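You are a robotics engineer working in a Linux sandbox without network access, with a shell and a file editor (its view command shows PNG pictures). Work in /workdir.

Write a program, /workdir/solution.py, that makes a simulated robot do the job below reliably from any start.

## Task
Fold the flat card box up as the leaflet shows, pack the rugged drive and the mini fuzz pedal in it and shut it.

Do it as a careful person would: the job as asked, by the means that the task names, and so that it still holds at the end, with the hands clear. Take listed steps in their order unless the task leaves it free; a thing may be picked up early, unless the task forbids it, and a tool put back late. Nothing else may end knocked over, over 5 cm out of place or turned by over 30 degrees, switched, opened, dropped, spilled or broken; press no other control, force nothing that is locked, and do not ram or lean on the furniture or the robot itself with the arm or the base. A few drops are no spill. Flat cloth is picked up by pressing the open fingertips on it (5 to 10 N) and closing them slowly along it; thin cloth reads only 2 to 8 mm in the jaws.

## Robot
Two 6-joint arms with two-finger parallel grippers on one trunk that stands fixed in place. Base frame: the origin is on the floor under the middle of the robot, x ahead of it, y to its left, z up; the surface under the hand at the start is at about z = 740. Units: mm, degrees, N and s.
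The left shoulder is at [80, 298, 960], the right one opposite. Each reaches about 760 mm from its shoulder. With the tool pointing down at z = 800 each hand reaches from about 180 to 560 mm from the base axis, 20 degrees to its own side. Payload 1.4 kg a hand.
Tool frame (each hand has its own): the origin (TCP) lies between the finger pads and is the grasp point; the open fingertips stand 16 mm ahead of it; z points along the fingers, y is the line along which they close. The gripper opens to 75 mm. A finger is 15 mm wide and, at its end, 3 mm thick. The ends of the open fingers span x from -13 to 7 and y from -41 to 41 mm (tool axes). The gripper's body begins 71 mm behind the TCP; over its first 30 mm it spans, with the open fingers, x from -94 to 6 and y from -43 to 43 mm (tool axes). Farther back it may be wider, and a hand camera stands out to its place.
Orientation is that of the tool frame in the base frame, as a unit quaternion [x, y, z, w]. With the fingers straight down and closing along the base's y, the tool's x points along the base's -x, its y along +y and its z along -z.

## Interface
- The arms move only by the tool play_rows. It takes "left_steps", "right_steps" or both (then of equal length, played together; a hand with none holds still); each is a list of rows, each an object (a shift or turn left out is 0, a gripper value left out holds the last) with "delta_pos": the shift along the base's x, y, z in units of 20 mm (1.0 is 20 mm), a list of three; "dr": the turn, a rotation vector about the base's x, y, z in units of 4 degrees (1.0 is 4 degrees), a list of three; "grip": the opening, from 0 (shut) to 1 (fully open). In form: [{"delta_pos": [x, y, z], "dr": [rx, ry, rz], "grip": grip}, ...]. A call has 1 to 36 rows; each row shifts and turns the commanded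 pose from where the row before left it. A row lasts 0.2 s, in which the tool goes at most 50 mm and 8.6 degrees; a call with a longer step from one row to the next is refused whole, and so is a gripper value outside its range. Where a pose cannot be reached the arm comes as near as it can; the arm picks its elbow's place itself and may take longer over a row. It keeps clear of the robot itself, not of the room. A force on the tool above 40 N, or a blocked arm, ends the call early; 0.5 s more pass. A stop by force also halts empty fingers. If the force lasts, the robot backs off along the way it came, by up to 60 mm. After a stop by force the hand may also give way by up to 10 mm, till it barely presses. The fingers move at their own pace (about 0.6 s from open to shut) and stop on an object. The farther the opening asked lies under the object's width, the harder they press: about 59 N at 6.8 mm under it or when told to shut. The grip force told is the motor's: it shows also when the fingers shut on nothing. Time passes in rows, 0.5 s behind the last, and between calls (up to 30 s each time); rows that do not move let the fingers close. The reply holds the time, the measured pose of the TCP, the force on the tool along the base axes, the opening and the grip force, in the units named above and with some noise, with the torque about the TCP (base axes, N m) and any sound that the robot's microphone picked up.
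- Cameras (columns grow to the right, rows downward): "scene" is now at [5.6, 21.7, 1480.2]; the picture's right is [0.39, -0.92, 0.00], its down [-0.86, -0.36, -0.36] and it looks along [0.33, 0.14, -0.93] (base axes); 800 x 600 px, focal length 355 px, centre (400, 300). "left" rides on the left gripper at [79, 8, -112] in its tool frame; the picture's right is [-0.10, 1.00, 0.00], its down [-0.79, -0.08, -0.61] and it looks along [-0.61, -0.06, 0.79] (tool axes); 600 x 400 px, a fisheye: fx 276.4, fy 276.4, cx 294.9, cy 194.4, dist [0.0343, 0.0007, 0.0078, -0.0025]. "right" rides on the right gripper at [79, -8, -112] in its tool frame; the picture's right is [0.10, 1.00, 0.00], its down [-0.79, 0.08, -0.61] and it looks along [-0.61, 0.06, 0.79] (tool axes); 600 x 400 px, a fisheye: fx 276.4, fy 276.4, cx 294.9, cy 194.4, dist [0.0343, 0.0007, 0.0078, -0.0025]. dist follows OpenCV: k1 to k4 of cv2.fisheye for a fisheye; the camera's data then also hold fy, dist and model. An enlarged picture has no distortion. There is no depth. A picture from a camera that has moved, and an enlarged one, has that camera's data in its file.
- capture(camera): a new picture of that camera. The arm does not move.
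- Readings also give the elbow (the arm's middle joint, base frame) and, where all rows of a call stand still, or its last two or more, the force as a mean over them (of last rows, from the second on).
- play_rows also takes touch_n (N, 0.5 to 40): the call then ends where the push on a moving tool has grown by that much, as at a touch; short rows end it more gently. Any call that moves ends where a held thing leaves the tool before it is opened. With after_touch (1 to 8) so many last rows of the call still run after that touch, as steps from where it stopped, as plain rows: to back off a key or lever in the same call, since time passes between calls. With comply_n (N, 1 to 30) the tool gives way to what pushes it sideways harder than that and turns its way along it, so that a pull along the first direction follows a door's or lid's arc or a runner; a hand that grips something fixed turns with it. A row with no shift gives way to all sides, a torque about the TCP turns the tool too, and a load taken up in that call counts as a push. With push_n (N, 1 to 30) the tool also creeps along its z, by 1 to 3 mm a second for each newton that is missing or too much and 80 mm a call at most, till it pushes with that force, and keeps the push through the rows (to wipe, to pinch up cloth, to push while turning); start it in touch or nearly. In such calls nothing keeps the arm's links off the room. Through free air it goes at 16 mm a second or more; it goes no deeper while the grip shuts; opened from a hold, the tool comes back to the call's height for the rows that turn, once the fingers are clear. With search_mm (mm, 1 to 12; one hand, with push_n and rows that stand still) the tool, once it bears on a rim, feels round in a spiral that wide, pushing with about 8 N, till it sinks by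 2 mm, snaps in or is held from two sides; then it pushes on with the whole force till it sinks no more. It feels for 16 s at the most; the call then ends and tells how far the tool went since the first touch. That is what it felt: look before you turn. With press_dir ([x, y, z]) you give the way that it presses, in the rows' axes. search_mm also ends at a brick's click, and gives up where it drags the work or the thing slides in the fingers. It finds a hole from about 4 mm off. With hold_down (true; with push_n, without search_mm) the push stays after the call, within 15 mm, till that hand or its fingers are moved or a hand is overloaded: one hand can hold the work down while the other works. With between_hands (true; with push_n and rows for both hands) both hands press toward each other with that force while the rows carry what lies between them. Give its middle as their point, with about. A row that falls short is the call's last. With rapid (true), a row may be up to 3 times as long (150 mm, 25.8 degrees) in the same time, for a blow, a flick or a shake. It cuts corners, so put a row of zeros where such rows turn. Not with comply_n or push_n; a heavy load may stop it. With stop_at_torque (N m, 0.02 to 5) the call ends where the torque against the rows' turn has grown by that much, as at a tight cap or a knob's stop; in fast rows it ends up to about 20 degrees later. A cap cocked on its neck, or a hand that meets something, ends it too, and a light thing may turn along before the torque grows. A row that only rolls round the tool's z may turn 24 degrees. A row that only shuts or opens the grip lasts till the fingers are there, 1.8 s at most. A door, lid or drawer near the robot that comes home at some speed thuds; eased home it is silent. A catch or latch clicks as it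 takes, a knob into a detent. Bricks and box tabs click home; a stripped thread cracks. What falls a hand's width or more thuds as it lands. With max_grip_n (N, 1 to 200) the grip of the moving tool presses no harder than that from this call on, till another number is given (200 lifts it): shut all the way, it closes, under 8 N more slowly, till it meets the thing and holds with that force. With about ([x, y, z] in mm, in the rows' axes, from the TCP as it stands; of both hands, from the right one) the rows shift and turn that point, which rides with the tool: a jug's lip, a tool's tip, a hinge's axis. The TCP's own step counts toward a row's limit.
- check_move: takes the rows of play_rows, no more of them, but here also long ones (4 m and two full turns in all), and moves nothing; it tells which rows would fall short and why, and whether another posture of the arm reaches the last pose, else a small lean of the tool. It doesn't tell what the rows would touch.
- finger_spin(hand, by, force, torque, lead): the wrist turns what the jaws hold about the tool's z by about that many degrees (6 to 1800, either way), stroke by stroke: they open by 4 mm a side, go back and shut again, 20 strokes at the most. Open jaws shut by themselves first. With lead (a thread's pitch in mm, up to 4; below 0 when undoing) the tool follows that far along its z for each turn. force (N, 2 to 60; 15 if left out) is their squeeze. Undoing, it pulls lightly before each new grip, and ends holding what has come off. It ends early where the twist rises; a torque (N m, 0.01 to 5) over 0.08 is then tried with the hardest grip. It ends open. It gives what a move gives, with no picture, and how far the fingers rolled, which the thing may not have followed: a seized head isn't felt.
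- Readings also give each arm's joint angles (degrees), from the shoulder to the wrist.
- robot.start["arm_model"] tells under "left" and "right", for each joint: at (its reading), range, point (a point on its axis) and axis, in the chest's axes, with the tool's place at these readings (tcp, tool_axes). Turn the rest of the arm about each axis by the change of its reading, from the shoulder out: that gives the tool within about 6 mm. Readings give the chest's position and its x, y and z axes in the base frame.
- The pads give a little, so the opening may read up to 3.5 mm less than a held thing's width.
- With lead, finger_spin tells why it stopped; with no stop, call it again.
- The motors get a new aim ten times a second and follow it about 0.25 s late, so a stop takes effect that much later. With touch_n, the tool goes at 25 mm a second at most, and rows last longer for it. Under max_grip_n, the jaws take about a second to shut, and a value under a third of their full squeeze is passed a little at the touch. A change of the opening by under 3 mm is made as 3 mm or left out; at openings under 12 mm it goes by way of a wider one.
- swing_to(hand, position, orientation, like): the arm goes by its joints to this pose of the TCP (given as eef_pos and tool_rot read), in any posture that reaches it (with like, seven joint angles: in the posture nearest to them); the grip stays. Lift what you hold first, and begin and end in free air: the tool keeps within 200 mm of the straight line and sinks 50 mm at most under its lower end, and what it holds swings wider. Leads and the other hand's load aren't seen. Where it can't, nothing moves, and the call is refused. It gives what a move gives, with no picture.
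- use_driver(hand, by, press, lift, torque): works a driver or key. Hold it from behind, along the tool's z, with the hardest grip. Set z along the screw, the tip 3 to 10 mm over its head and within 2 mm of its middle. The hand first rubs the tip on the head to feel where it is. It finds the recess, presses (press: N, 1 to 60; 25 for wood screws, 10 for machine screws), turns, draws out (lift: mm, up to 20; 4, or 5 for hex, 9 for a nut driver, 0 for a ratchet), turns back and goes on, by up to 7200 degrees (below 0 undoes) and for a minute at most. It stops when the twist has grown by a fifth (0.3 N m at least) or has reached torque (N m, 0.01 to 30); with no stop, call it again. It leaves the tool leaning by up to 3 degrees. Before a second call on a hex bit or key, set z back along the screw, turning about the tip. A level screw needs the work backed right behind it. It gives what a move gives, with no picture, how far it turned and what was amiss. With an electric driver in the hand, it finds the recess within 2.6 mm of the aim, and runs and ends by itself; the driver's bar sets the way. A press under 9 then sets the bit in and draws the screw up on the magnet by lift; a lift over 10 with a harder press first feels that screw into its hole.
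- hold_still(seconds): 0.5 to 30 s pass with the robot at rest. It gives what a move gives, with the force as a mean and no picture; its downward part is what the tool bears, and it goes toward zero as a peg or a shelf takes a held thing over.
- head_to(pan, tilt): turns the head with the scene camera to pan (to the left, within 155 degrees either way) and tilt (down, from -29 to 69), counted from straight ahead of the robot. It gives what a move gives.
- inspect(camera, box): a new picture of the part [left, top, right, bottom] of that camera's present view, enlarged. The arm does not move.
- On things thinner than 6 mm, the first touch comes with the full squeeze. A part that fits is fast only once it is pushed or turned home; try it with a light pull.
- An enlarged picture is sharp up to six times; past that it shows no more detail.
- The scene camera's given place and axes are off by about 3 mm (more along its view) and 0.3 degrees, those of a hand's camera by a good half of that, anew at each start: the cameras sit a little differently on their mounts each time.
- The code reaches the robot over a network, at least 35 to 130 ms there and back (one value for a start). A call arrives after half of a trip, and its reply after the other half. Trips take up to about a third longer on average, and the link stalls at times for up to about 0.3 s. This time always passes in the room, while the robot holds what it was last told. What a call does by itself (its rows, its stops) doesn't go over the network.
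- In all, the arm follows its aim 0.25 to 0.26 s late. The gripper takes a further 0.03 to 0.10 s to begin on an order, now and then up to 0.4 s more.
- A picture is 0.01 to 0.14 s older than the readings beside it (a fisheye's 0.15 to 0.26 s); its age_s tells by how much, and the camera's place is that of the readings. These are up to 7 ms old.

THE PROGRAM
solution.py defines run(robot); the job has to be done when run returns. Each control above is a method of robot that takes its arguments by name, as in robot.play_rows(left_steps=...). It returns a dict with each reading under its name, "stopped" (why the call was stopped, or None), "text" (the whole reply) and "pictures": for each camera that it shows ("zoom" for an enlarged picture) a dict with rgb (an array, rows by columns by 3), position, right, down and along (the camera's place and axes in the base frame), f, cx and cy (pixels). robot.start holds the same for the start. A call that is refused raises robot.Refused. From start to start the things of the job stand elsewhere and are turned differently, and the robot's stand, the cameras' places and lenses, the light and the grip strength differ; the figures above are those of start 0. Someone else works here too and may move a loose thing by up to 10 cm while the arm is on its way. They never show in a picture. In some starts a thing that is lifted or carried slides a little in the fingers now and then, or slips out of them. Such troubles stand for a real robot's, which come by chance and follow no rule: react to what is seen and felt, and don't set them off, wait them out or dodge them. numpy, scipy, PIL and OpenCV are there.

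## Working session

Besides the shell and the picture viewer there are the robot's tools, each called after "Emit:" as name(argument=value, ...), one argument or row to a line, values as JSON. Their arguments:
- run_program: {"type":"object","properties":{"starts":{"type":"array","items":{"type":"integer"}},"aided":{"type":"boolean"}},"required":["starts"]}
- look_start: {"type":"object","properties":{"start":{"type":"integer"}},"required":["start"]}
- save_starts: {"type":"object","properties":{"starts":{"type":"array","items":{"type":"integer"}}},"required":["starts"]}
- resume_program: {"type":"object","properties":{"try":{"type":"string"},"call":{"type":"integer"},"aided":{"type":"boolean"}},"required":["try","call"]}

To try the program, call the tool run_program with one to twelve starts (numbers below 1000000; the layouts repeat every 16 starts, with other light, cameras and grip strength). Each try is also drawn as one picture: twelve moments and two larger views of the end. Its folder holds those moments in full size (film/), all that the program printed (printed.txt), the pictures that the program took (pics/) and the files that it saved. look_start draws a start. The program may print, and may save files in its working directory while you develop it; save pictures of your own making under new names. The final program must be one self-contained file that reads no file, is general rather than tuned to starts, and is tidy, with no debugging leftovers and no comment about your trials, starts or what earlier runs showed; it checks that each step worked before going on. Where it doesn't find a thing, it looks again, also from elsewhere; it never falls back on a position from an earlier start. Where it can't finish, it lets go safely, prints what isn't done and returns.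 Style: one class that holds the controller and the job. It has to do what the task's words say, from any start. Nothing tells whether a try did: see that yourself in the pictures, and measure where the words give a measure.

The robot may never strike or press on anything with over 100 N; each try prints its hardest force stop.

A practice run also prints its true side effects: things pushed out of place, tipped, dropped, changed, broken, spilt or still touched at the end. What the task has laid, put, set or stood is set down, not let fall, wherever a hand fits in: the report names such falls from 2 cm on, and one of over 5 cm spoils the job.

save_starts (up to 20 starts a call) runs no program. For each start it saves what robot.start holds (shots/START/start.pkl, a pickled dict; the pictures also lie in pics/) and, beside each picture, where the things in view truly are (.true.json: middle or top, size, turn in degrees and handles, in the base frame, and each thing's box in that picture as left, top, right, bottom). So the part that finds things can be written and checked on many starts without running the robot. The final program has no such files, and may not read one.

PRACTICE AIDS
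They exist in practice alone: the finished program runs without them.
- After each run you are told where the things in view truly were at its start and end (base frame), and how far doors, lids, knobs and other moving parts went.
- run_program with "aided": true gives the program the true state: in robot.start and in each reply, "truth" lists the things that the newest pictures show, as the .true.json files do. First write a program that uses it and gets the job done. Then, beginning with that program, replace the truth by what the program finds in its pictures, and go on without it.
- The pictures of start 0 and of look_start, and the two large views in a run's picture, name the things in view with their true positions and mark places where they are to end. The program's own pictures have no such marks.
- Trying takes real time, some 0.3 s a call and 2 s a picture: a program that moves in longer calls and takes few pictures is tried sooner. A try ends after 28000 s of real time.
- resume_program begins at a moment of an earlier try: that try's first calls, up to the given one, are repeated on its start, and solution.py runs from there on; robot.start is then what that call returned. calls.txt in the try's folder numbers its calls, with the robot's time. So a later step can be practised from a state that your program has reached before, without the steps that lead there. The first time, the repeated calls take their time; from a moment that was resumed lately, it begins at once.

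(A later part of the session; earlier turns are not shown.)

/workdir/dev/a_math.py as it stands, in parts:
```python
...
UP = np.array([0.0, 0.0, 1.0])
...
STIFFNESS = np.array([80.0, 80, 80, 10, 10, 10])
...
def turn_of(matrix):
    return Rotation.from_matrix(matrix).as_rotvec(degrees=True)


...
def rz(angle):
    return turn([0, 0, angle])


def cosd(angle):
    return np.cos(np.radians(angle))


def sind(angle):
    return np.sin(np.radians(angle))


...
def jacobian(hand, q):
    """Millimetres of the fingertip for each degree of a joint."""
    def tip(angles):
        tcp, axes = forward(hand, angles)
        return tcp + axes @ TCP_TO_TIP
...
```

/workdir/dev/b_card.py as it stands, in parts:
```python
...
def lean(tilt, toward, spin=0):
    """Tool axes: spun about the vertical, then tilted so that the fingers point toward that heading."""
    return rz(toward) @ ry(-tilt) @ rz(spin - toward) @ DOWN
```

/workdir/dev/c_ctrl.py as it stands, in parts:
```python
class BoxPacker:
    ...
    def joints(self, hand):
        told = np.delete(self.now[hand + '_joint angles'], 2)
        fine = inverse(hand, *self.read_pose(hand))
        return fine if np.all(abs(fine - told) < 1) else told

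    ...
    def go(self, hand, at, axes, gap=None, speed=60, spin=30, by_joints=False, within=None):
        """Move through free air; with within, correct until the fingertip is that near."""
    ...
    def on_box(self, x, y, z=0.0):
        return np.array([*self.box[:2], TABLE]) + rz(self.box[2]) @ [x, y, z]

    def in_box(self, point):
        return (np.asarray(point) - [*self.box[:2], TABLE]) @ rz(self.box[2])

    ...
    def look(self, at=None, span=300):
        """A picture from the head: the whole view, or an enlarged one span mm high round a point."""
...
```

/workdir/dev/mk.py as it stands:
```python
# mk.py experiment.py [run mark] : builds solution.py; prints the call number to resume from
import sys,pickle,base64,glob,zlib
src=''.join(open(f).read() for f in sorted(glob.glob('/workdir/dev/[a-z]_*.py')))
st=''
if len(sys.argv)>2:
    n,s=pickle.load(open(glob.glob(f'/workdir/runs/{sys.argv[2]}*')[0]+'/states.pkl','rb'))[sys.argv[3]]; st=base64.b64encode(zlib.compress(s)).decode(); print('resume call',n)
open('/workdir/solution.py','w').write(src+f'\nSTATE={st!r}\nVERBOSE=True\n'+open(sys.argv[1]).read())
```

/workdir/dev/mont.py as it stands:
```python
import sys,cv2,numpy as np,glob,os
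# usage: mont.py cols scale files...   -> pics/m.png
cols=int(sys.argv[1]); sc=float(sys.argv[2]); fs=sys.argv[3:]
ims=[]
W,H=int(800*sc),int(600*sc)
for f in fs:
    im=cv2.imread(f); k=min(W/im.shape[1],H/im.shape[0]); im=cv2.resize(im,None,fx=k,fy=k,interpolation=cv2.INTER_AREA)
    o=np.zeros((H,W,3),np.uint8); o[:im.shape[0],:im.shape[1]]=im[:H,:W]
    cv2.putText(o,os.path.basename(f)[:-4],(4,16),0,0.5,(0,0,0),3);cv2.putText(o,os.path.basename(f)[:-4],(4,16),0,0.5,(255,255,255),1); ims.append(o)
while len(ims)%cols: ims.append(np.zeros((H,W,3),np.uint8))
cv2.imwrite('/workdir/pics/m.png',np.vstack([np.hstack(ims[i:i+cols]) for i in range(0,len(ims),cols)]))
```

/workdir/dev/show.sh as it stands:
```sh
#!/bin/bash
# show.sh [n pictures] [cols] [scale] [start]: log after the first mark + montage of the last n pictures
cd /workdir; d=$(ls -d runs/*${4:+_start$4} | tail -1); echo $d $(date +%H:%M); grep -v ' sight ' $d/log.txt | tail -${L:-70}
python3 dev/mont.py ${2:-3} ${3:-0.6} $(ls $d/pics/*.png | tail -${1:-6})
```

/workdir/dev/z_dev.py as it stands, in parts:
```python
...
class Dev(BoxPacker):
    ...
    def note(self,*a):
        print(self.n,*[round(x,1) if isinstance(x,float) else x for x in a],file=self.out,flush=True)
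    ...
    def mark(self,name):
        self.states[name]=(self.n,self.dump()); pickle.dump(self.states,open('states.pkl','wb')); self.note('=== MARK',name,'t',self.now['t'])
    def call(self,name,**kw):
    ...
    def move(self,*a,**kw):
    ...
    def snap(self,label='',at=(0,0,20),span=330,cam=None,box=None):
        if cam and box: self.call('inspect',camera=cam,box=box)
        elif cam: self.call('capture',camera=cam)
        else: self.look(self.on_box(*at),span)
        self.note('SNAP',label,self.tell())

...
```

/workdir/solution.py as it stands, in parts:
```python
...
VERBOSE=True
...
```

Emit:
resume_program(
  try="007_start2",
  call=55,
  aided=true,
)

```text
start 2: the program ran to its end; ended at 98 s after 11 calls; force stops 0; side effects: none; picture: runs/011_start2/film.png
truly, at the start (base frame, mm): flat card box middle [430.0, 100.0, 741.0], turned -83.0 degrees; rugged drive middle [468.0, -135.0, 749.0], turned 177.0 degrees; flat card box inside top [432.0, 100.0, 743.0], turned -83.0 degrees; mini fuzz pedal middle [333.0, -101.0, 756.0], turned -61.0 degrees; folded teal t-shirt middle [414.0, 507.0, 771.0], turned -89.0 degrees; folded teal t-shirt middle [423.0, 512.0, 750.0], turned -91.0 degrees; cleaner bottle cap middle [291.0, -370.0, 748.0], turned 90.0 degrees; caddy middle [414.0, -550.0, 766.0], turned -90.0 degrees; duster middle [436.0, -294.0, 756.0], its own corners [[422.0, -178.0, 742.0], [363.0, -267.0, 741.0], [352.0, -387.0, 741.0], [504.0, -300.0, 741.0]], 29% lying open; head cleaner bottle middle [545.0, -385.0, 780.0], turned -90.0 degrees; cracked roller middle [375.0, -750.0, 747.0], turned -90.0 degrees; flat card box left front ear middle [327.0, 201.0, 741.0], turned to -0.0 degrees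 (shut 90.0, open 0.0); swab tube middle [550.0, -265.0, 780.0], turned -90.0 degrees; flat card box left side middle [417.0, 212.0, 741.0], turned to 0.0 degrees (shut 90.0, open 0.0); teal t-shirt middle [699.0, 520.0, 775.0], its own corners (two of the hem, then the upper outer ends) [[618.0, 525.0, 742.0], [694.0, 543.0, 741.0], [715.0, 422.0, 741.0], [638.0, 593.0, 743.0]], the middle of its top edge [790.0, 468.0, 742.0], 17% lying open; flat card box left back ear middle [504.0, 222.0, 741.0], turned to 0.0 degrees (shut 90.0, open 0.0)
truly, at the end (base frame, mm): flat card box middle [309.0, 98.0, 741.0], turned -81.0 degrees; rugged drive middle [468.0, -135.0, 749.0], turned 177.0 degrees; flat card box inside top [311.0, 99.0, 743.0], turned -81.0 degrees; mini fuzz pedal middle [333.0, -101.0, 756.0], turned -61.0 degrees; cleaner bottle cap middle [291.0, -370.0, 748.0], turned 90.0 degrees; folded teal t-shirt middle [414.0, 507.0, 771.0], turned -89.0 degrees; flat card box left side middle [291.0, 210.0, 742.0], turned to 0.1 degrees (shut 90.0, open 0.0); duster middle [436.0, -294.0, 756.0], its own corners [[422.0, -178.0, 742.0], [363.0, -267.0, 741.0], [352.0, -387.0, 741.0], [504.0, -300.0, 741.0]], 29% lying open; flat card box left front ear middle [202.0, 196.0, 742.0], turned to 0.0 degrees (shut 90.0, open 0.0); flat card box left back ear middle [378.0, 224.0, 742.0], turned to 0.1 degrees (shut 90.0, open 0.0); folded teal t-shirt middle [423.0, 512.0, 750.0], turned -91.0 degrees; flat card box left lid wing middle [465.0, 228.0, 742.0], turned to 0.0 degrees (shut 90.0, open 0.0); caddy middle [414.0, -550.0, 766.0], turned -90.0 degrees; head cleaner bottle middle [545.0, -385.0, 780.0], turned -90.0 degrees; swab tube middle [550.0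, -265.0, 780.0], turned -90.0 degrees; flat card box front wall middle [222.0, 84.0, 742.0], turned to 0.0 degrees (shut 90.0, open 0.0)
truly, parts that move: flat card box left front ear turns from 90 (shut) to 0 (open) degrees: -0 at the start, -0 to -0 on the way, 0 at the end; flat card box left side turns from 90 (shut) to 0 (open) degrees: 0 at the start, 0 to 0.1 on the way, 0.1 at the end; flat card box left back ear turns from 90 (shut) to 0 (open) degrees: 0 at the start, 0 to 0.1 on the way, 0.1 at the end; flat card box inner wall turns from 90 (shut) to 0 (open) degrees: -0 at the start, -0 to -0 on the way, -0 at the end; flat card box wall top turns from 90 (shut) to 0 (open) degrees: -0 at the start, -0 to -0 on the way, 0 at the end; flat card box back wall turns from 90 (shut) to 0 (open) degrees: -0 at the start, -0 to -0 on the way, 0 at the end; flat card box front wall turns from 90 (shut) to 0 (open) degrees: -0 at the start, -0 to -0 on the way, 0 at the end; flat card box right side turns from 90 (shut) to 0 (open) degrees: 0 at the start, 0 to 0.2 on the way, 0.2 at the end
```

```bash
cd /workdir && dev/show.sh 2 2 0.7
```

```text
runs/011_start2 04:23
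55 [-2.4 -5.1 -0.3]
56    l [26.5 -2.5 47.5] err [-3.5 -2.5 -2.5] F [-8.5  5.9  1.3] w 69.9
57    l [28.4  2.7  8. ] err [-1.6  2.7 -2. ] F [ 0.9 -0.6  3.6] w 69.9
58    l [27.6  3.   1.5] err [-2.4  3.  -1.5] F [-9.9  7.6 13.1] w 69.7
59    l [-28.9   6.4   2.4] err [30.4 -4.1 -0.6] F [ 8.4 -3.8  5.2] w 69.9
60 SNAP half  box=[387, 98, 741],7,t0
61    l [-118.2   13.5    3.2] err [30.6 -7.4  0.2] F [ 6.3 -1.6  6.2] w 70.1
62    l [-148.6   22.5   48.7] err [ 0.2  1.6 -1.3] F [ 5.6 -3.6 -2.9] w 69.9
63    l [-144.1  303.4  221.1] err [-0.9 -0.4  1.1] F [-0.9 -0.9 -4.9] w 69.9
64 SNAP sync  box=[309, 98, 741],9,t0
65 [306.6  92.9   8.7] True [306.3  93.7   9.1]
66 === MARK edge t 97.9
66 === MARK end t 97.9
```

View /workdir/pics/m.png

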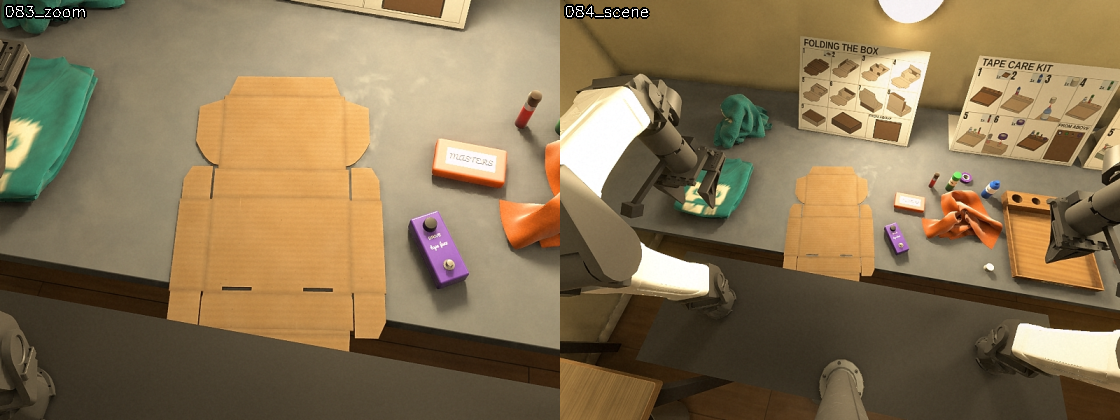

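```bash
cd /workdir && cat > dev/e6.py <<'EOF'
def experiment(d):
    global VERBOSE
    B=rz(d.box[2])
    A=B@lean(30,70,70)
    d.go('right',d.on_box(0,-60,50),A,60,150,by_joints=True)
    d.go('right',d.on_box(0,-60,10),A)
    d.move(right=dict(at=d.on_box(0,-60,4),push=-20*UP))
    d.mark('held'); VERBOSE=False
    def ang(n='left side'):
        d.look(d.on_box(0,130,0),100); return d.seen.get('flat card box '+n,{}).get('now')
    first=True
    for tilt,f in [(t,f) for t in (45,30,15,4) for f in (4,9)]:
        A=B@lean(tilt,-90,0); gap=70; off=-A[:,1]*gap/2
        def P(y,z): return d.on_box(0,y,z)+off
        def fin(): return d.in_box(d.tip('left')[0]+d.tip('left')[1][:,1]*gap/2)[1:]
        d.go('left',P(145,40),A,gap,150 if first else 60,by_joints=first); first=False
        d.go('left',P(143,8),A,speed=40)
        d.move(20,left=dict(at=P(143,0),push=-4*UP)); p0=fin()
        def arc(a,r,f): return dict(at=P(91.4+r*cosd(a),r*sind(a)),push=B@[0,-f*cosd(a),-f*sind(a)])
        d.move(30,left=[dict(at=P(135,0),push=B@[0,-f-2,-4],seconds=.8)]); p1=fin(); a1=ang()
        out=[]
        for a in (7,14,21):
            d.move(30,left=arc(a,43.6,f)); out+=[fin(),ang()]
        d.move(left=dict(at=P(145,30),push=0*UP))
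        d.note(tilt,f,p0,p1,a1,*out,'rest',ang())
EOF
python3 dev/mk.py dev/e6.py 007 cal
```

```text
resume call 55
```

Emit:
resume_program(
  try="007_start2",
  call=55,
  aided=true,
)

```text
start 2: the program ran to its end; ended at 175 s after 107 calls; force stops 0; side effects: post box is still touched; picture: runs/012_start2/film.png
truly, at the start (base frame, mm): flat card box middle [430.0, 100.0, 741.0], turned -83.0 degrees; rugged drive middle [468.0, -135.0, 749.0], turned 177.0 degrees; flat card box inside top [432.0, 100.0, 743.0], turned -83.0 degrees; mini fuzz pedal middle [333.0, -101.0, 756.0], turned -61.0 degrees; folded teal t-shirt middle [414.0, 507.0, 771.0], turned -89.0 degrees; folded teal t-shirt middle [423.0, 512.0, 750.0], turned -91.0 degrees; cleaner bottle cap middle [291.0, -370.0, 748.0], turned 90.0 degrees; caddy middle [414.0, -550.0, 766.0], turned -90.0 degrees; duster middle [436.0, -294.0, 756.0], its own corners [[422.0, -178.0, 742.0], [363.0, -267.0, 741.0], [352.0, -387.0, 741.0], [504.0, -300.0, 741.0]], 29% lying open; head cleaner bottle middle [545.0, -385.0, 780.0], turned -90.0 degrees; cracked roller middle [375.0, -750.0, 747.0], turned -90.0 degrees; flat card box left front ear middle [327.0, 201.0, 741.0], turned to -0.0 degrees (shut 90.0, open 0.0); swab tube middle [550.0, -265.0, 780.0], turned -90.0 degrees; flat card box left side middle [417.0, 212.0, 741.0], turned to 0.0 degrees (shut 90.0, open 0.0); teal t-shirt middle [699.0, 520.0, 775.0], its own corners (two of the hem, then the upper outer ends) [[618.0, 525.0, 742.0], [694.0, 543.0, 741.0], [715.0, 422.0, 741.0], [638.0, 593.0, 743.0]], the middle of its top edge [790.0, 468.0, 742.0], 17% lying open; flat card box left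 back ear middle [504.0, 222.0, 741.0], turned to 0.0 degrees (shut 90.0, open 0.0)
truly, at the end (base frame, mm): flat card box middle [430.0, 99.0, 741.0], turned -83.0 degrees; rugged drive middle [468.0, -135.0, 749.0], turned 177.0 degrees; flat card box inside top [432.0, 99.0, 743.0], turned -83.0 degrees; mini fuzz pedal middle [333.0, -101.0, 756.0], turned -61.0 degrees; flat card box right side middle [444.0, -14.0, 742.0], turned to 0.3 degrees (shut 90.0, open 0.0); flat card box left side middle [417.0, 211.0, 742.0], turned to 0.6 degrees (shut 90.0, open 0.0); flat card box right front ear middle [354.0, -24.0, 742.0], turned to 0.0 degrees (shut 90.0, open 0.0); flat card box left front ear middle [327.0, 200.0, 742.0], turned to 0.0 degrees (shut 90.0, open 0.0); flat card box left back ear middle [504.0, 221.0, 742.0], turned to 0.2 degrees (shut 90.0, open 0.0); flat card box right back ear middle [531.0, -3.0, 742.0], turned to 0.2 degrees (shut 90.0, open 0.0); flat card box front wall middle [343.0, 88.0, 742.0], turned to 0.0 degrees (shut 90.0, open 0.0); flat card box back wall middle [518.0, 109.0, 741.0], turned to 0.1 degrees (shut 90.0, open 0.0); flat card box wall top middle [318.0, 85.0, 742.0], turned to -0.0 degrees (shut 90.0, open 0.0); flat card box inner wall middle [294.0, 82.0, 742.0], turned to -0.0 degrees (shut 90.0, open 0.0); flat card box left lid wing middle [591.0, 221.0, 742.0], turned to -0.0 degrees (shut 90.0, open 0.0); flat card box right lid wing middle [615.0, 17.0, 742.0], turned to 0.0 degrees (shut 90.0, open 0.0)
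truly, parts that move: flat card box left front ear turns from 90 (shut) to 0 (open) degrees: -0 at the start, -0 to -0 on the way, 0 at the end; flat card box left side turns from 90 (shut) to 0 (open) degrees: 0 at the start, 0 to 8.3 on the way, 0.6 at the end; flat card box left back ear turns from 90 (shut) to 0 (open) degrees: 0 at the start, 0 to 0.2 on the way, 0.2 at the end; flat card box inner wall turns from 90 (shut) to 0 (open) degrees: -0 at the start, -0 to -0 on the way, -0 at the end; flat card box wall top turns from 90 (shut) to 0 (open) degrees: -0 at the start, -0 to -0 on the way, -0 at the end; flat card box right side turns from 90 (shut) to 0 (open) degrees: 0 at the start, 0 to 0.3 on the way, 0.3 at the end; flat card box right front ear turns from 90 (shut) to 0 (open) degrees: -0 at the start, -0 to -0 on the way, 0 at the end; flat card box front wall turns from 90 (shut) to 0 (open) degrees: -0 at the start, -0 to -0 on the way, 0 at the end
```

```bash
cd /workdir && dev/show.sh 32 4 0.35; python3 dev/mont.py 4 0.4 $(ls runs/012*/pics/*.png | tail -32 | head -12)
```

```text
runs/012_start2 04:26
56    r [ -3.6 -58.7  48.8] err [-3.6  1.3 -1.2] F [-7.6 -5.6  1.1] w 60.1
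57    r [ -2.9 -62.2   6.6] err [-2.9 -2.2 -3.4] F [0.4 1.7 3.3] w 60.1
58    r [ -5.7 -64.6   1.6] err [-5.7 -4.6 -2.4] F [-6.1 -2.7 22.9] w 59.7
58 === MARK held t 87.7
71 45 4 [144.9  -0.8] [133.7  -0.1] -0.0 [131.9   1.2] 1.8 [128.2  11.3] 1.1 [127.9  12.9] 1.1 rest 1.1
84 45 9 [145.1  -0.4] [131.4   0.5] 0.8 [129.4   3.7] 5.1 [129.3   5.6] 6.6 [128.9   7.7] 0.1 rest 0.1
97 30 4 [145.6  -0.9] [143.   -0.1] 0.1 [126.3   5.8] -0.0 [121.2  12.5] -0.0 [119.8  13.8] -0.0 rest -0.0
110 30 9 [146.1  -0.9] [129.9  -0. ] 0.0 [128.6   0.4] 0.5 [111.1  11.5] 0.5 [101.6  21.1] 0.5 rest 0.5
123 15 4 [145.4  -1.4] [130.9  -1.3] 0.5 [129.6   1. ] 3.1 [123.2   9.5] 1.1 [118.7  12.8] 1.1 rest 1.1
136 15 9 [145.6  -1.5] [129.   -0.9] 0.9 [127.5   2.4] 5.5 [127.9   3.7] 6.8 [127.9   5. ] 8.3 rest 0.3
149 4 4 [142.9  -2. ] [129.8  -1.9] 0.1 [129.1   0.1] 2.5 [122.8   8.1] 1.0 [118.2   9.8] 1.0 rest 1.0
162 4 9 [143.6  -1.9] [127.8  -1.8] 0.9 [126.7  -0.6] 1.8 [126.8   1.5] 4.9 [126.8   2.1] 5.8 rest 0.6
162 === MARK end t 174.5
```

View /workdir/pics/m.png

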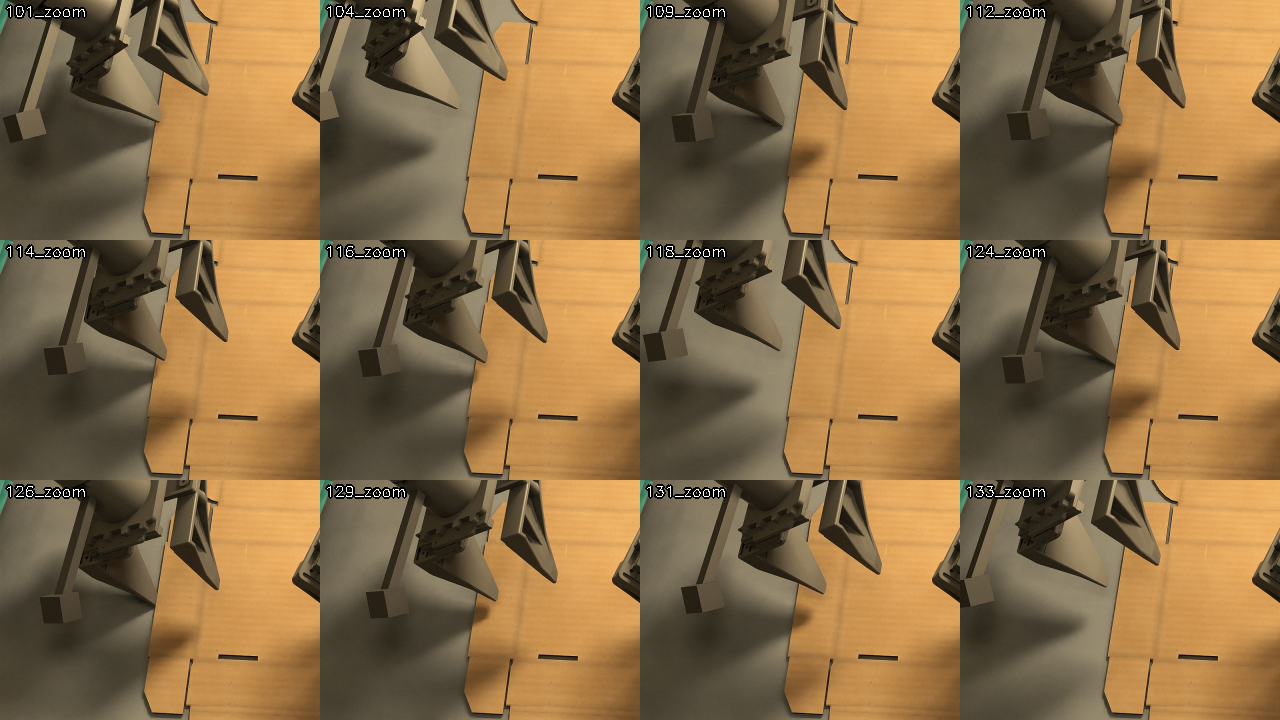

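```bash
cd /workdir && cat > dev/e6.py <<'EOF'
def experiment(d):
    global VERBOSE
    B=rz(d.box[2]); VERBOSE=False
    def ang(n='left side'):
        d.look(d.on_box(0,120,0),140); return d.seen.get('flat card box '+n,{}).get('now')
    first=True
    for tilt,f in [(15,13),(8,18)]:
        A=B@lean(tilt,-90,0); gap=70; off=-A[:,1]*gap/2
        def P(y,z): return d.on_box(0,y,z)+off
        def fin(): return d.in_box(d.tip('left')[0]+d.tip('left')[1][:,1]*gap/2)[1:]
        def F(): return np.array(d.now['left_ft_force'])@B
        d.go('left',P(145,40),A,gap,150 if first else 60,by_joints=first); first=False
        d.go('left',P(143,8),A,speed=40)
        J=jacobian('left',d.joints('left'))*57.3/1000; d.note('K',np.round(B.T@np.linalg.inv(J@np.diag(1/STIFFNESS)@J.T)@B).tolist())
        d.move(20,left=dict(at=P(143,0),push=-4*UP)); p0=fin()
        d.move(30,left=[dict(at=P(129,-1),push=B@[0,-f,-4],seconds=1.2)]); d.note(tilt,f,fin(),F(),ang())
        r=fin()[0]-91.4; a=0
        for z in range(1,50,2):
            y0,z0=fin()
            d.move(30,left=dict(at=P(y0-1*sind(a),z),push=B@[0,-f,0])); a=ang(); d.note(z,fin(),F(),a)
            if z>8 and a<2.5 or a>30: break
        d.snap(cam='left')
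        d.move(left=dict(at=P(150,20),push=0*UP))
        a=ang(); d.note('rest',a)
        if a>4: break
EOF
python3 dev/mk.py dev/e6.py 012 held
```

```text
resume call 58
```

Emit:
resume_program(
  try="012_start2",
  call=58,
  aided=true,
)

```text
start 2: the program ran to its end; ended at 112 s after 36 calls; force stops 0; side effects: post box is still touched; picture: runs/013_start2/film.png
truly, at the start (base frame, mm): flat card box middle [430.0, 100.0, 741.0], turned -83.0 degrees; rugged drive middle [468.0, -135.0, 749.0], turned 177.0 degrees; flat card box inside top [432.0, 100.0, 743.0], turned -83.0 degrees; mini fuzz pedal middle [333.0, -101.0, 756.0], turned -61.0 degrees; folded teal t-shirt middle [414.0, 507.0, 771.0], turned -89.0 degrees; folded teal t-shirt middle [423.0, 512.0, 750.0], turned -91.0 degrees; cleaner bottle cap middle [291.0, -370.0, 748.0], turned 90.0 degrees; caddy middle [414.0, -550.0, 766.0], turned -90.0 degrees; duster middle [436.0, -294.0, 756.0], its own corners [[422.0, -178.0, 742.0], [363.0, -267.0, 741.0], [352.0, -387.0, 741.0], [504.0, -300.0, 741.0]], 29% lying open; head cleaner bottle middle [545.0, -385.0, 780.0], turned -90.0 degrees; cracked roller middle [375.0, -750.0, 747.0], turned -90.0 degrees; flat card box left front ear middle [327.0, 201.0, 741.0], turned to -0.0 degrees (shut 90.0, open 0.0); swab tube middle [550.0, -265.0, 780.0], turned -90.0 degrees; flat card box left side middle [417.0, 212.0, 741.0], turned to 0.0 degrees (shut 90.0, open 0.0); teal t-shirt middle [699.0, 520.0, 775.0], its own corners (two of the hem, then the upper outer ends) [[618.0, 525.0, 742.0], [694.0, 543.0, 741.0], [715.0, 422.0, 741.0], [638.0, 593.0, 743.0]], the middle of its top edge [790.0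, 468.0, 742.0], 17% lying open; flat card box left back ear middle [504.0, 222.0, 741.0], turned to 0.0 degrees (shut 90.0, open 0.0)
truly, at the end (base frame, mm): flat card box middle [431.0, 97.0, 741.0], turned -83.0 degrees; rugged drive middle [468.0, -135.0, 749.0], turned 177.0 degrees; flat card box inside top [432.0, 98.0, 743.0], turned -83.0 degrees; mini fuzz pedal middle [333.0, -101.0, 756.0], turned -61.0 degrees; flat card box right side middle [444.0, -15.0, 742.0], turned to 0.2 degrees (shut 90.0, open 0.0); flat card box right front ear middle [354.0, -25.0, 742.0], turned to 0.0 degrees (shut 90.0, open 0.0); flat card box back wall middle [518.0, 108.0, 741.0], turned to 0.1 degrees (shut 90.0, open 0.0); flat card box right back ear middle [531.0, -4.0, 742.0], turned to 0.1 degrees (shut 90.0, open 0.0); flat card box front wall middle [343.0, 87.0, 742.0], turned to 0.0 degrees (shut 90.0, open 0.0); flat card box left side middle [418.0, 210.0, 742.0], turned to 0.1 degrees (shut 90.0, open 0.0); flat card box wall top middle [318.0, 84.0, 742.0], turned to -0.0 degrees (shut 90.0, open 0.0); flat card box inner wall middle [294.0, 81.0, 742.0], turned to -0.0 degrees (shut 90.0, open 0.0); flat card box left back ear middle [505.0, 220.0, 742.0], turned to 0.1 degrees (shut 90.0, open 0.0); flat card box left front ear middle [328.0, 199.0, 742.0], turned to -0.0 degrees (shut 90.0, open 0.0); flat card box lid middle [601.0, 117.0, 742.0], turned to -0.0 degrees (shut 90.0, open 0.0); flat card box right lid wing middle [616.0, 15.0, 742.0], turned to -0.0 degrees (shut 90.0, open 0.0)
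truly, parts that move: flat card box left front ear turns from 90 (shut) to 0 (open) degrees: -0 at the start, -0 to -0 on the way, -0 at the end; flat card box left side turns from 90 (shut) to 0 (open) degrees: 0 at the start, 0 to 3.9 on the way, 0.1 at the end; flat card box left back ear turns from 90 (shut) to 0 (open) degrees: 0 at the start, 0 to 0.1 on the way, 0.1 at the end; flat card box inner wall turns from 90 (shut) to 0 (open) degrees: -0 at the start, -0 to -0 on the way, -0 at the end; flat card box wall top turns from 90 (shut) to 0 (open) degrees: -0 at the start, -0 to -0 on the way, -0 at the end; flat card box right side turns from 90 (shut) to 0 (open) degrees: 0 at the start, 0 to 0.2 on the way, 0.2 at the end; flat card box right front ear turns from 90 (shut) to 0 (open) degrees: -0 at the start, -0 to -0 on the way, 0 at the end; flat card box front wall turns from 90 (shut) to 0 (open) degrees: -0 at the start, -0 to -0 on the way, 0 at the end
```

```bash
cd /workdir && dev/show.sh 6 3 0.5
```

```text
runs/013_start2 04:28
60 K [[118.0, 7.0, -30.0], [7.0, 237.0, 123.0], [-30.0, 123.0, 519.0]]
63 15 13 [128.2  -0.9] [-8.2 14.2  5.9] -0.0
65 1 [125.7  -0.3] [-10.9  12.1   1.1] 0.1
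67 3 [124.8   1.6] [-10.6  12.7   0.7] 2.7
69 5 [124.3   2.8] [-10.3  12.3   1.8] 2.9
71 7 [66.8 18.5] [-8.2  1.   1.7] 0.1
73 9 [17.7 22.8] [1.6 5.2 5.5] 0.1
74 SNAP   box=[431, 98, 741],7,t0
75 TEXT ['left hand out of reach, approached as far as the arm can: row 2 (row 2: the arm would meet the other arm; short by 25.0 mm and 5.0 degrees)']
76 rest 0.1
77 TEXT ['left hand out of reach, approached as far as the arm can: row 1 (row 1: the arm would meet the other arm; short by 39.0 mm and 2.0 degrees)']
78 TEXT ['left hand out of reach, approached as far as the arm can: row 1 (row 1: the arm would meet the other arm; short by 24.0 mm and 7.0 degrees)']
78 K [[144.0, -15.0, -43.0], [-15.0, 363.0, 203.0], [-43.0, 203.0, 377.0]]
79 TEXT ['left hand out of reach, approached as far as the arm can: row 1 (row 1: the arm would meet the other arm; short by 28.0 mm and 8.0 degrees)']
80 TEXT ['left hand out of reach, approached as far as the arm can: row 1 (row 1: the arm would meet the other arm; short by 43.0 mm and 1.0 degrees)']
81 8 18 [12.5 22.6] [ 3.5  3.7 -2.3] 0.1
82 TEXT ['left hand out of reach, approached as far as the arm can: row 1 (row 1: the arm would meet the other arm; short by 41.0 mm and 2.0 degrees)']
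83 1 [14.4 22.9] [ 4.8  4.1 -1.1] 0.1
84 TEXT ['left hand out of reach, approached as far as the arm can: row 1 (row 1: the arm would meet the other arm; short by 33.0 mm and 1.0 degrees)']
85 3 [14.4 22.9] [ 5.3  4.5 -1.8] 0.1
86 TEXT ['left hand out of reach, approached as far as the arm can: row 1 (row 1: the arm would meet the other arm; short by 31.0 mm and 1.0 degrees)']
87 5 [14.4 23. ] [ 4.9  4.  -2. ] 0.1
88 TEXT ['left hand out of reach, approached as far as the arm can: row 1 (row 1: the arm would meet the other arm; short by 30.0 mm and 1.0 degrees)']
89 7 [14.3 23. ] [ 4.4  4.9 -1. ] 0.1
90 TEXT ['left hand out of reach, approached as far as the arm can: row 1 (row 1: the arm would meet the other arm; short by 28.0 mm and 1.0 degrees)']
91 9 [14.3 23. ] [ 4.3  3.3 -1.1] 0.1
92 SNAP   box=[431, 97, 741],7,t0
93 TEXT ['left hand out of reach, approached as far as the arm can: row 1 (row 1: the arm would meet the other arm; short by 30.0 mm and 1.0 degrees)']
94 rest 0.1
94 === MARK end t 111.7
```

```bash
cd /workdir && cat > dev/e6.py <<'EOF'
def experiment(d):
    global VERBOSE
    B=rz(d.box[2]); VERBOSE=False
    def ang(n='left side'):
        d.call('inspect',camera='left',box=[309,117,409,184]); d.look(d.on_box(0,120,0),140); return d.seen.get('flat card box '+n,{}).get('now')
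    first=True
    for tilt in [15]:
        A=B@lean(tilt,-90,0); gap=70; off=-A[:,1]*gap/2
        def P(y,z): return d.on_box(0,y,z)+off
        def fin(): return d.in_box(d.tip('left')[0]+d.tip('left')[1][:,1]*gap/2)[1:]
        def F(): return np.array(d.now['left_ft_force'])@B
        d.go('left',P(145,40),A,gap,150 if first else 60,by_joints=first); first=False
        d.go('left',P(140,8),A,speed=40)
        d.move(20,left=dict(at=P(140,0),push=-3*UP)); d.note(fin(),F(),ang())
        for f in (3,6,9):
            d.move(30,left=[dict(at=P(133-f*.4,-1),push=B@[0,-f,-3],seconds=.8)]); d.note(tilt,f,fin(),F(),ang(),turn_of(d.tip('left')[1]@A.T))
        for z in (2,4,6,9,12):
            d.move(30,left=dict(at=P(128,z),push=B@[0,-7,0],seconds=.8)); a=ang(); d.note(z,fin(),F(),a,turn_of(d.tip('left')[1]@A.T))
EOF
python3 dev/mk.py dev/e6.py 012 held
```

```text
resume call 58
```

Emit:
resume_program(
  try="012_start2",
  call=58,
  aided=true,
)

```text
start 2: the program ran to its end; ended at 108 s after 29 calls; force stops 0; side effects: post box is still touched; picture: runs/014_start2/film.png
truly, at the start (base frame, mm): flat card box middle [430.0, 100.0, 741.0], turned -83.0 degrees; rugged drive middle [468.0, -135.0, 749.0], turned 177.0 degrees; flat card box inside top [432.0, 100.0, 743.0], turned -83.0 degrees; mini fuzz pedal middle [333.0, -101.0, 756.0], turned -61.0 degrees; folded teal t-shirt middle [414.0, 507.0, 771.0], turned -89.0 degrees; folded teal t-shirt middle [423.0, 512.0, 750.0], turned -91.0 degrees; cleaner bottle cap middle [291.0, -370.0, 748.0], turned 90.0 degrees; caddy middle [414.0, -550.0, 766.0], turned -90.0 degrees; duster middle [436.0, -294.0, 756.0], its own corners [[422.0, -178.0, 742.0], [363.0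, -267.0, 741.0], [352.0, -387.0, 741.0], [504.0, -300.0, 741.0]], 29% lying open; head cleaner bottle middle [545.0, -385.0, 780.0], turned -90.0 degrees; cracked roller middle [375.0, -750.0, 747.0], turned -90.0 degrees; flat card box left front ear middle [327.0, 201.0, 741.0], turned to -0.0 degrees (shut 90.0, open 0.0); swab tube middle [550.0, -265.0, 780.0], turned -90.0 degrees; flat card box left side middle [417.0, 212.0, 741.0], turned to 0.0 degrees (shut 90.0, open 0.0); teal t-shirt middle [699.0, 520.0, 775.0], its own corners (two of the hem, then the upper outer ends) [[618.0, 525.0, 742.0], [694.0, 543.0, 741.0], [715.0, 422.0, 741.0], [638.0, 593.0, 743.0]], the middle of its top edge [790.0, 468.0, 742.0], 17% lying open; flat card box left back ear middle [504.0, 222.0, 741.0], turned to 0.0 degrees (shut 90.0, open 0.0)
truly, at the end (base frame, mm): flat card box middle [430.0, 99.0, 741.0], turned -83.0 degrees; rugged drive middle [468.0, -135.0, 749.0], turned 177.0 degrees; flat card box inside top [432.0, 100.0, 743.0], turned -83.0 degrees; mini fuzz pedal middle [333.0, -101.0, 756.0], turned -61.0 degrees; flat card box right side middle [443.0, -13.0, 742.0], turned to 0.2 degrees (shut 90.0, open 0.0); flat card box left side middle [417.0, 212.0, 742.0], turned to 0.2 degrees (shut 90.0, open 0.0); flat card box right front ear middle [354.0, -24.0, 742.0], turned to 0.0 degrees (shut 90.0, open 0.0); flat card box left back ear middle [504.0, 222.0, 742.0], turned to 0.0 degrees (shut 90.0, open 0.0); flat card box left front ear middle [327.0, 201.0, 742.0], turned to -0.0 degrees (shut 90.0, open 0.0); flat card box right back ear middle [530.0, -2.0, 742.0], turned to 0.1 degrees (shut 90.0, open 0.0); flat card box front wall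 middle [342.0, 89.0, 742.0], turned to 0.0 degrees (shut 90.0, open 0.0); flat card box back wall middle [518.0, 110.0, 741.0], turned to 0.1 degrees (shut 90.0, open 0.0); flat card box wall top middle [318.0, 86.0, 742.0], turned to -0.0 degrees (shut 90.0, open 0.0); flat card box inner wall middle [293.0, 83.0, 742.0], turned to -0.0 degrees (shut 90.0, open 0.0); flat card box left lid wing middle [590.0, 222.0, 742.0], turned to -0.0 degrees (shut 90.0, open 0.0); flat card box right lid wing middle [615.0, 18.0, 742.0], turned to -0.0 degrees (shut 90.0, open 0.0)
truly, parts that move: flat card box left front ear turns from 90 (shut) to 0 (open) degrees: -0 at the start, -0 to -0 on the way, -0 at the end; flat card box left side turns from 90 (shut) to 0 (open) degrees: 0 at the start, 0 to 1.7 on the way, 0.2 at the end; flat card box left back ear turns from 90 (shut) to 0 (open) degrees: 0 at the start, 0 to 0 on the way, 0 at the end; flat card box inner wall turns from 90 (shut) to 0 (open) degrees: -0 at the start, -0 to -0 on the way, -0 at the end; flat card box wall top turns from 90 (shut) to 0 (open) degrees: -0 at the start, -0 to -0 on the way, -0 at the end; flat card box right side turns from 90 (shut) to 0 (open) degrees: 0 at the start, 0 to 0.2 on the way, 0.2 at the end; flat card box right front ear turns from 90 (shut) to 0 (open) degrees: -0 at the start, -0 to -0 on the way, 0 at the end; flat card box front wall turns from 90 (shut) to 0 (open) degrees: -0 at the start, -0 to -0 on the way, 0 at the end
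```

```bash
cd /workdir && dev/show.sh 6 3 0.5;  python3 dev/mont.py 3 0.55 $(ls runs/014*/pics/*.png | tail -18 | awk 'NR%2==1')
```

```text
runs/014_start2 04:29
63 [142.2  -1.4] [-7.7  2.6  5.5] 0.0
66 15 3 [133.5  -1.3] [-7.1  3.5  7.2] 0.0 [1.1 1.3 0.2]
69 15 6 [131.1  -1.2] [-8.2  7.9  3.8] 0.0 [0.9 1.7 0.3]
72 15 9 [129.3  -1. ] [-8.6 11.7  3.7] 0.1 [0.9 2.1 0.3]
75 2 [129.9   0.6] [-6.3  9.3 -1.5] 1.7 [0.9 2.3 0.3]
78 4 [98.3  8.8] [ 1.9 -0.8 -3.3] 0.2 [-4.4  2.8 -0.5]
81 6 [95.3 11.3] [-0.2  0.   3.2] 0.2 [-10.8   2.9  -1. ]
84 9 [96.6 12.1] [-0.4 -1.3  3.1] 0.2 [-16.8   3.1  -1.3]
87 12 [98.8 11.2] [-8.7 -0.5  2.9] 0.2 [-21.6   2.3  -1.9]
87 === MARK end t 107.8
```

View /workdir/pics/m.png

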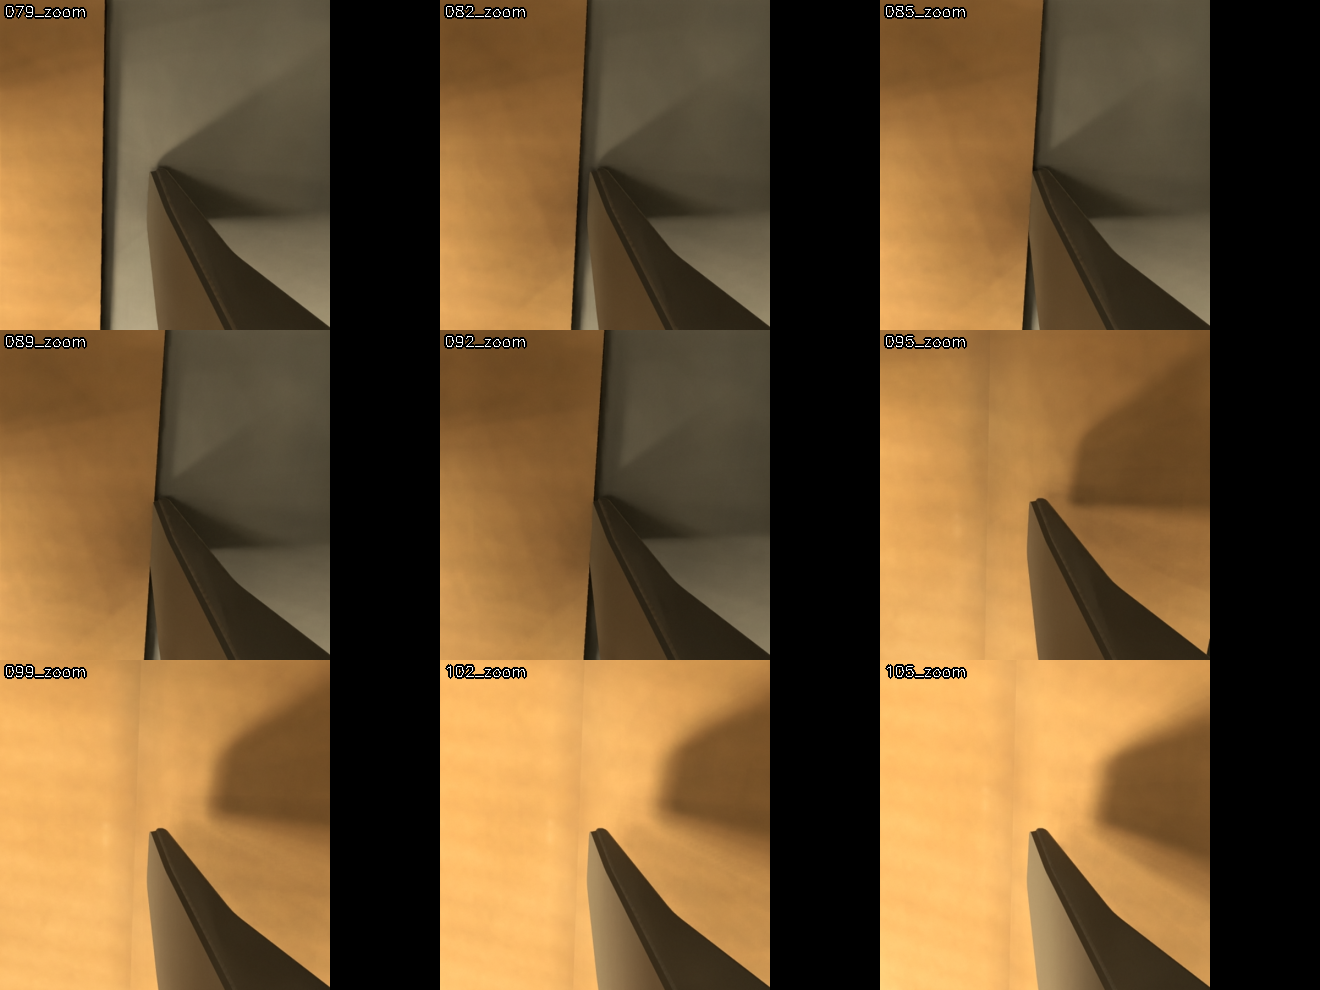

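```bash
cd /workdir && cat > dev/e6.py <<'EOF'
def experiment(d):
    global VERBOSE
    B=rz(d.box[2]); VERBOSE=False
    def ang(n='left front ear'):
        d.look(d.on_box(-100,110,0),140); return d.seen.get('flat card box '+n,{}).get('now')
    first=True
    for tilt,f,top in [(t,f,10) for t in (5,15,30,45) for f in (3,6)]+[(8,5,60)]:
        A=B@lean(tilt,0,90); gap=70; off=-A[:,1]*gap/2
        def P(x,z): return d.on_box(x,109,z)+off
        def fin(): return d.in_box(d.tip('left')[0]+d.tip('left')[1][:,1]*gap/2)
        d.go('left',P(-128,30),A,gap,150 if first else 60,by_joints=first); first=False
        d.go('left',P(-126,7),A,speed=40)
        def arc(a,r,f): return dict(at=P(-63.1-r*cosd(a),r*sind(a)-1),push=B@[f*cosd(a),0,-f*sind(a)])
        d.move(20,left=dict(at=P(-126,0),push=-3*UP))
        d.move(30,left=[dict(at=P(-118,-1),push=B@[f+2,0,-3],seconds=.8)]); p0=fin(); out=[]; r=-63.1-p0[0]
        for a in range(5,top+1,5):
            d.move(12,left=arc(a,r,f)); out+=[ang()]
            if a>10 and out[-1]<a/3: break
        d.move(30,left=arc(a,r,0)); d.move(left=arc(a,r+12,0))
        d.note(tilt,f,p0,out,'rest',ang())
EOF
python3 dev/mk.py dev/e6.py 012 held
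```

```text
resume call 58
```

Emit:
resume_program(
  try="012_start2",
  call=58,
  aided=true,
)

```text
start 2: the program ran to its end; ended at 141 s after 44 calls; force stops 0; side effects: post box is still touched; post box left front ear is still touched; picture: runs/015_start2/film.png
truly, at the start (base frame, mm): flat card box middle [430.0, 100.0, 741.0], turned -83.0 degrees; rugged drive middle [468.0, -135.0, 749.0], turned 177.0 degrees; flat card box inside top [432.0, 100.0, 743.0], turned -83.0 degrees; mini fuzz pedal middle [333.0, -101.0, 756.0], turned -61.0 degrees; folded teal t-shirt middle [414.0, 507.0, 771.0], turned -89.0 degrees; folded teal t-shirt middle [423.0, 512.0, 750.0], turned -91.0 degrees; cleaner bottle cap middle [291.0, -370.0, 748.0], turned 90.0 degrees; caddy middle [414.0, -550.0, 766.0], turned -90.0 degrees; duster middle [436.0, -294.0, 756.0], its own corners [[422.0, -178.0, 742.0], [363.0, -267.0, 741.0], [352.0, -387.0, 741.0], [504.0, -300.0, 741.0]], 29% lying open; head cleaner bottle middle [545.0, -385.0, 780.0], turned -90.0 degrees; cracked roller middle [375.0, -750.0, 747.0], turned -90.0 degrees; flat card box left front ear middle [327.0, 201.0, 741.0], turned to -0.0 degrees (shut 90.0, open 0.0); swab tube middle [550.0, -265.0, 780.0], turned -90.0 degrees; flat card box left side middle [417.0, 212.0, 741.0], turned to 0.0 degrees (shut 90.0, open 0.0); teal t-shirt middle [699.0, 520.0, 775.0], its own corners (two of the hem, then the upper outer ends) [[618.0, 525.0, 742.0], [694.0, 543.0, 741.0], [715.0, 422.0, 741.0], [638.0, 593.0, 743.0]], the middle of its top edge [790.0, 468.0, 742.0], 17% lying open; flat card box left back ear middle [504.0, 222.0, 741.0], turned to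 0.0 degrees (shut 90.0, open 0.0)
truly, at the end (base frame, mm): flat card box middle [436.0, 99.0, 741.0], turned -86.0 degrees; rugged drive middle [468.0, -135.0, 749.0], turned 177.0 degrees; flat card box inside top [438.0, 99.0, 743.0], turned -86.0 degrees; mini fuzz pedal middle [333.0, -101.0, 756.0], turned -61.0 degrees; flat card box right side middle [444.0, -14.0, 742.0], turned to 0.2 degrees (shut 90.0, open 0.0); flat card box left front ear middle [338.0, 205.0, 742.0], turned to -0.0 degrees (shut 90.0, open 0.0); flat card box left side middle [428.0, 212.0, 741.0], turned to -0.0 degrees (shut 90.0, open 0.0); flat card box right front ear middle [354.0, -20.0, 742.0], turned to 0.0 degrees (shut 90.0, open 0.0); flat card box right back ear middle [531.0, -8.0, 742.0], turned to 0.1 degrees (shut 90.0, open 0.0); flat card box front wall middle [348.0, 93.0, 742.0], turned to 0.0 degrees (shut 90.0, open 0.0); flat card box back wall middle [524.0, 105.0, 741.0], turned to 0.1 degrees (shut 90.0, open 0.0); flat card box wall top middle [323.0, 91.0, 742.0], turned to -0.0 degrees (shut 90.0, open 0.0); flat card box inner wall middle [299.0, 89.0, 742.0], turned to -0.0 degrees (shut 90.0, open 0.0); flat card box left back ear middle [515.0, 217.0, 741.0], turned to 0.0 degrees (shut 90.0, open 0.0); flat card box right lid wing middle [616.0, 8.0, 742.0], turned to 0.0 degrees (shut 90.0, open 0.0); flat card box lid middle [607.0, 110.0, 742.0], turned to -0.1 degrees (shut 90.0, open 0.0)
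truly, parts that move: flat card box left front ear turns from 90 (shut) to 0 (open) degrees: -0 at the start, -0.1 to 7.9 on the way, -0 at the end; flat card box left side turns from 90 (shut) to 0 (open) degrees: 0 at the start, 0 to 0 on the way, -0 at the end; flat card box left back ear turns from 90 (shut) to 0 (open) degrees: 0 at the start, 0 to 0 on the way, 0 at the end; flat card box inner wall turns from 90 (shut) to 0 (open) degrees: -0 at the start, -0 to -0 on the way, -0 at the end; flat card box wall top turns from 90 (shut) to 0 (open) degrees: -0 at the start, -0 to -0 on the way, -0 at the end; flat card box right side turns from 90 (shut) to 0 (open) degrees: 0 at the start, 0 to 0.2 on the way, 0.2 at the end; flat card box right front ear turns from 90 (shut) to 0 (open) degrees: -0 at the start, -0 to -0 on the way, 0 at the end; flat card box front wall turns from 90 (shut) to 0 (open) degrees: -0 at the start, -0 to -0 on the way, 0 at the end
EXC
```

```bash
cd /workdir && dev/show.sh 6 3 0.5
```

```text
runs/015_start2 04:31
69 5 3 [-115.6  111.1   -0.6] [4.6, 7.9] rest -0.0
80 5 6 [-108.3  111.1   -0.3] [1.3, 0.8] rest 0.8
91 15 3 [-130.6  111.9   -0.8] [0.8, 0.8] rest 0.8
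102 15 6 [-67.7  96.6  18.8] [0.8, 0.8] rest -0.0
102 Traceback (most recent call last):
  File "solution.py", line 546, in run
    try: experiment(d)
         ~~~~~~~~~~^^^
  File "solution.py", line 562, in experiment
    d.go('left',P(-128,30),A,gap,150 if first else 60,by_joints=first); first=False
    ~~~~^^^^^^^^^^^^^^^^^^^^^^^^^^^^^^^^^^^^^^^^^^^^^^^^^^^^^^^^^^^^^^
  File "solution.py", line 354, in go
    self.move(speed, spin, True, by_joints, **{hand: dict(point)})
    ~~~~~~~~~^^^^^^^^^^^^^^^^^^^^^^^^^^^^^^^^^^^^^^^^^^^^^^^^^^^^^
  File "solution.py", line 527, in move
    r=super().move(*a,**kw)
  File "solution.py", line 296, in move
    raise RuntimeError(f'the {hand} hand does not reach {np.round(at)} {q}')
RuntimeError: the left hand does not reach [329. 192. 784.] [ 22.1   2.3 163.6 -14.4 105.2 120.2]

102 === MARK end t 140.7
```

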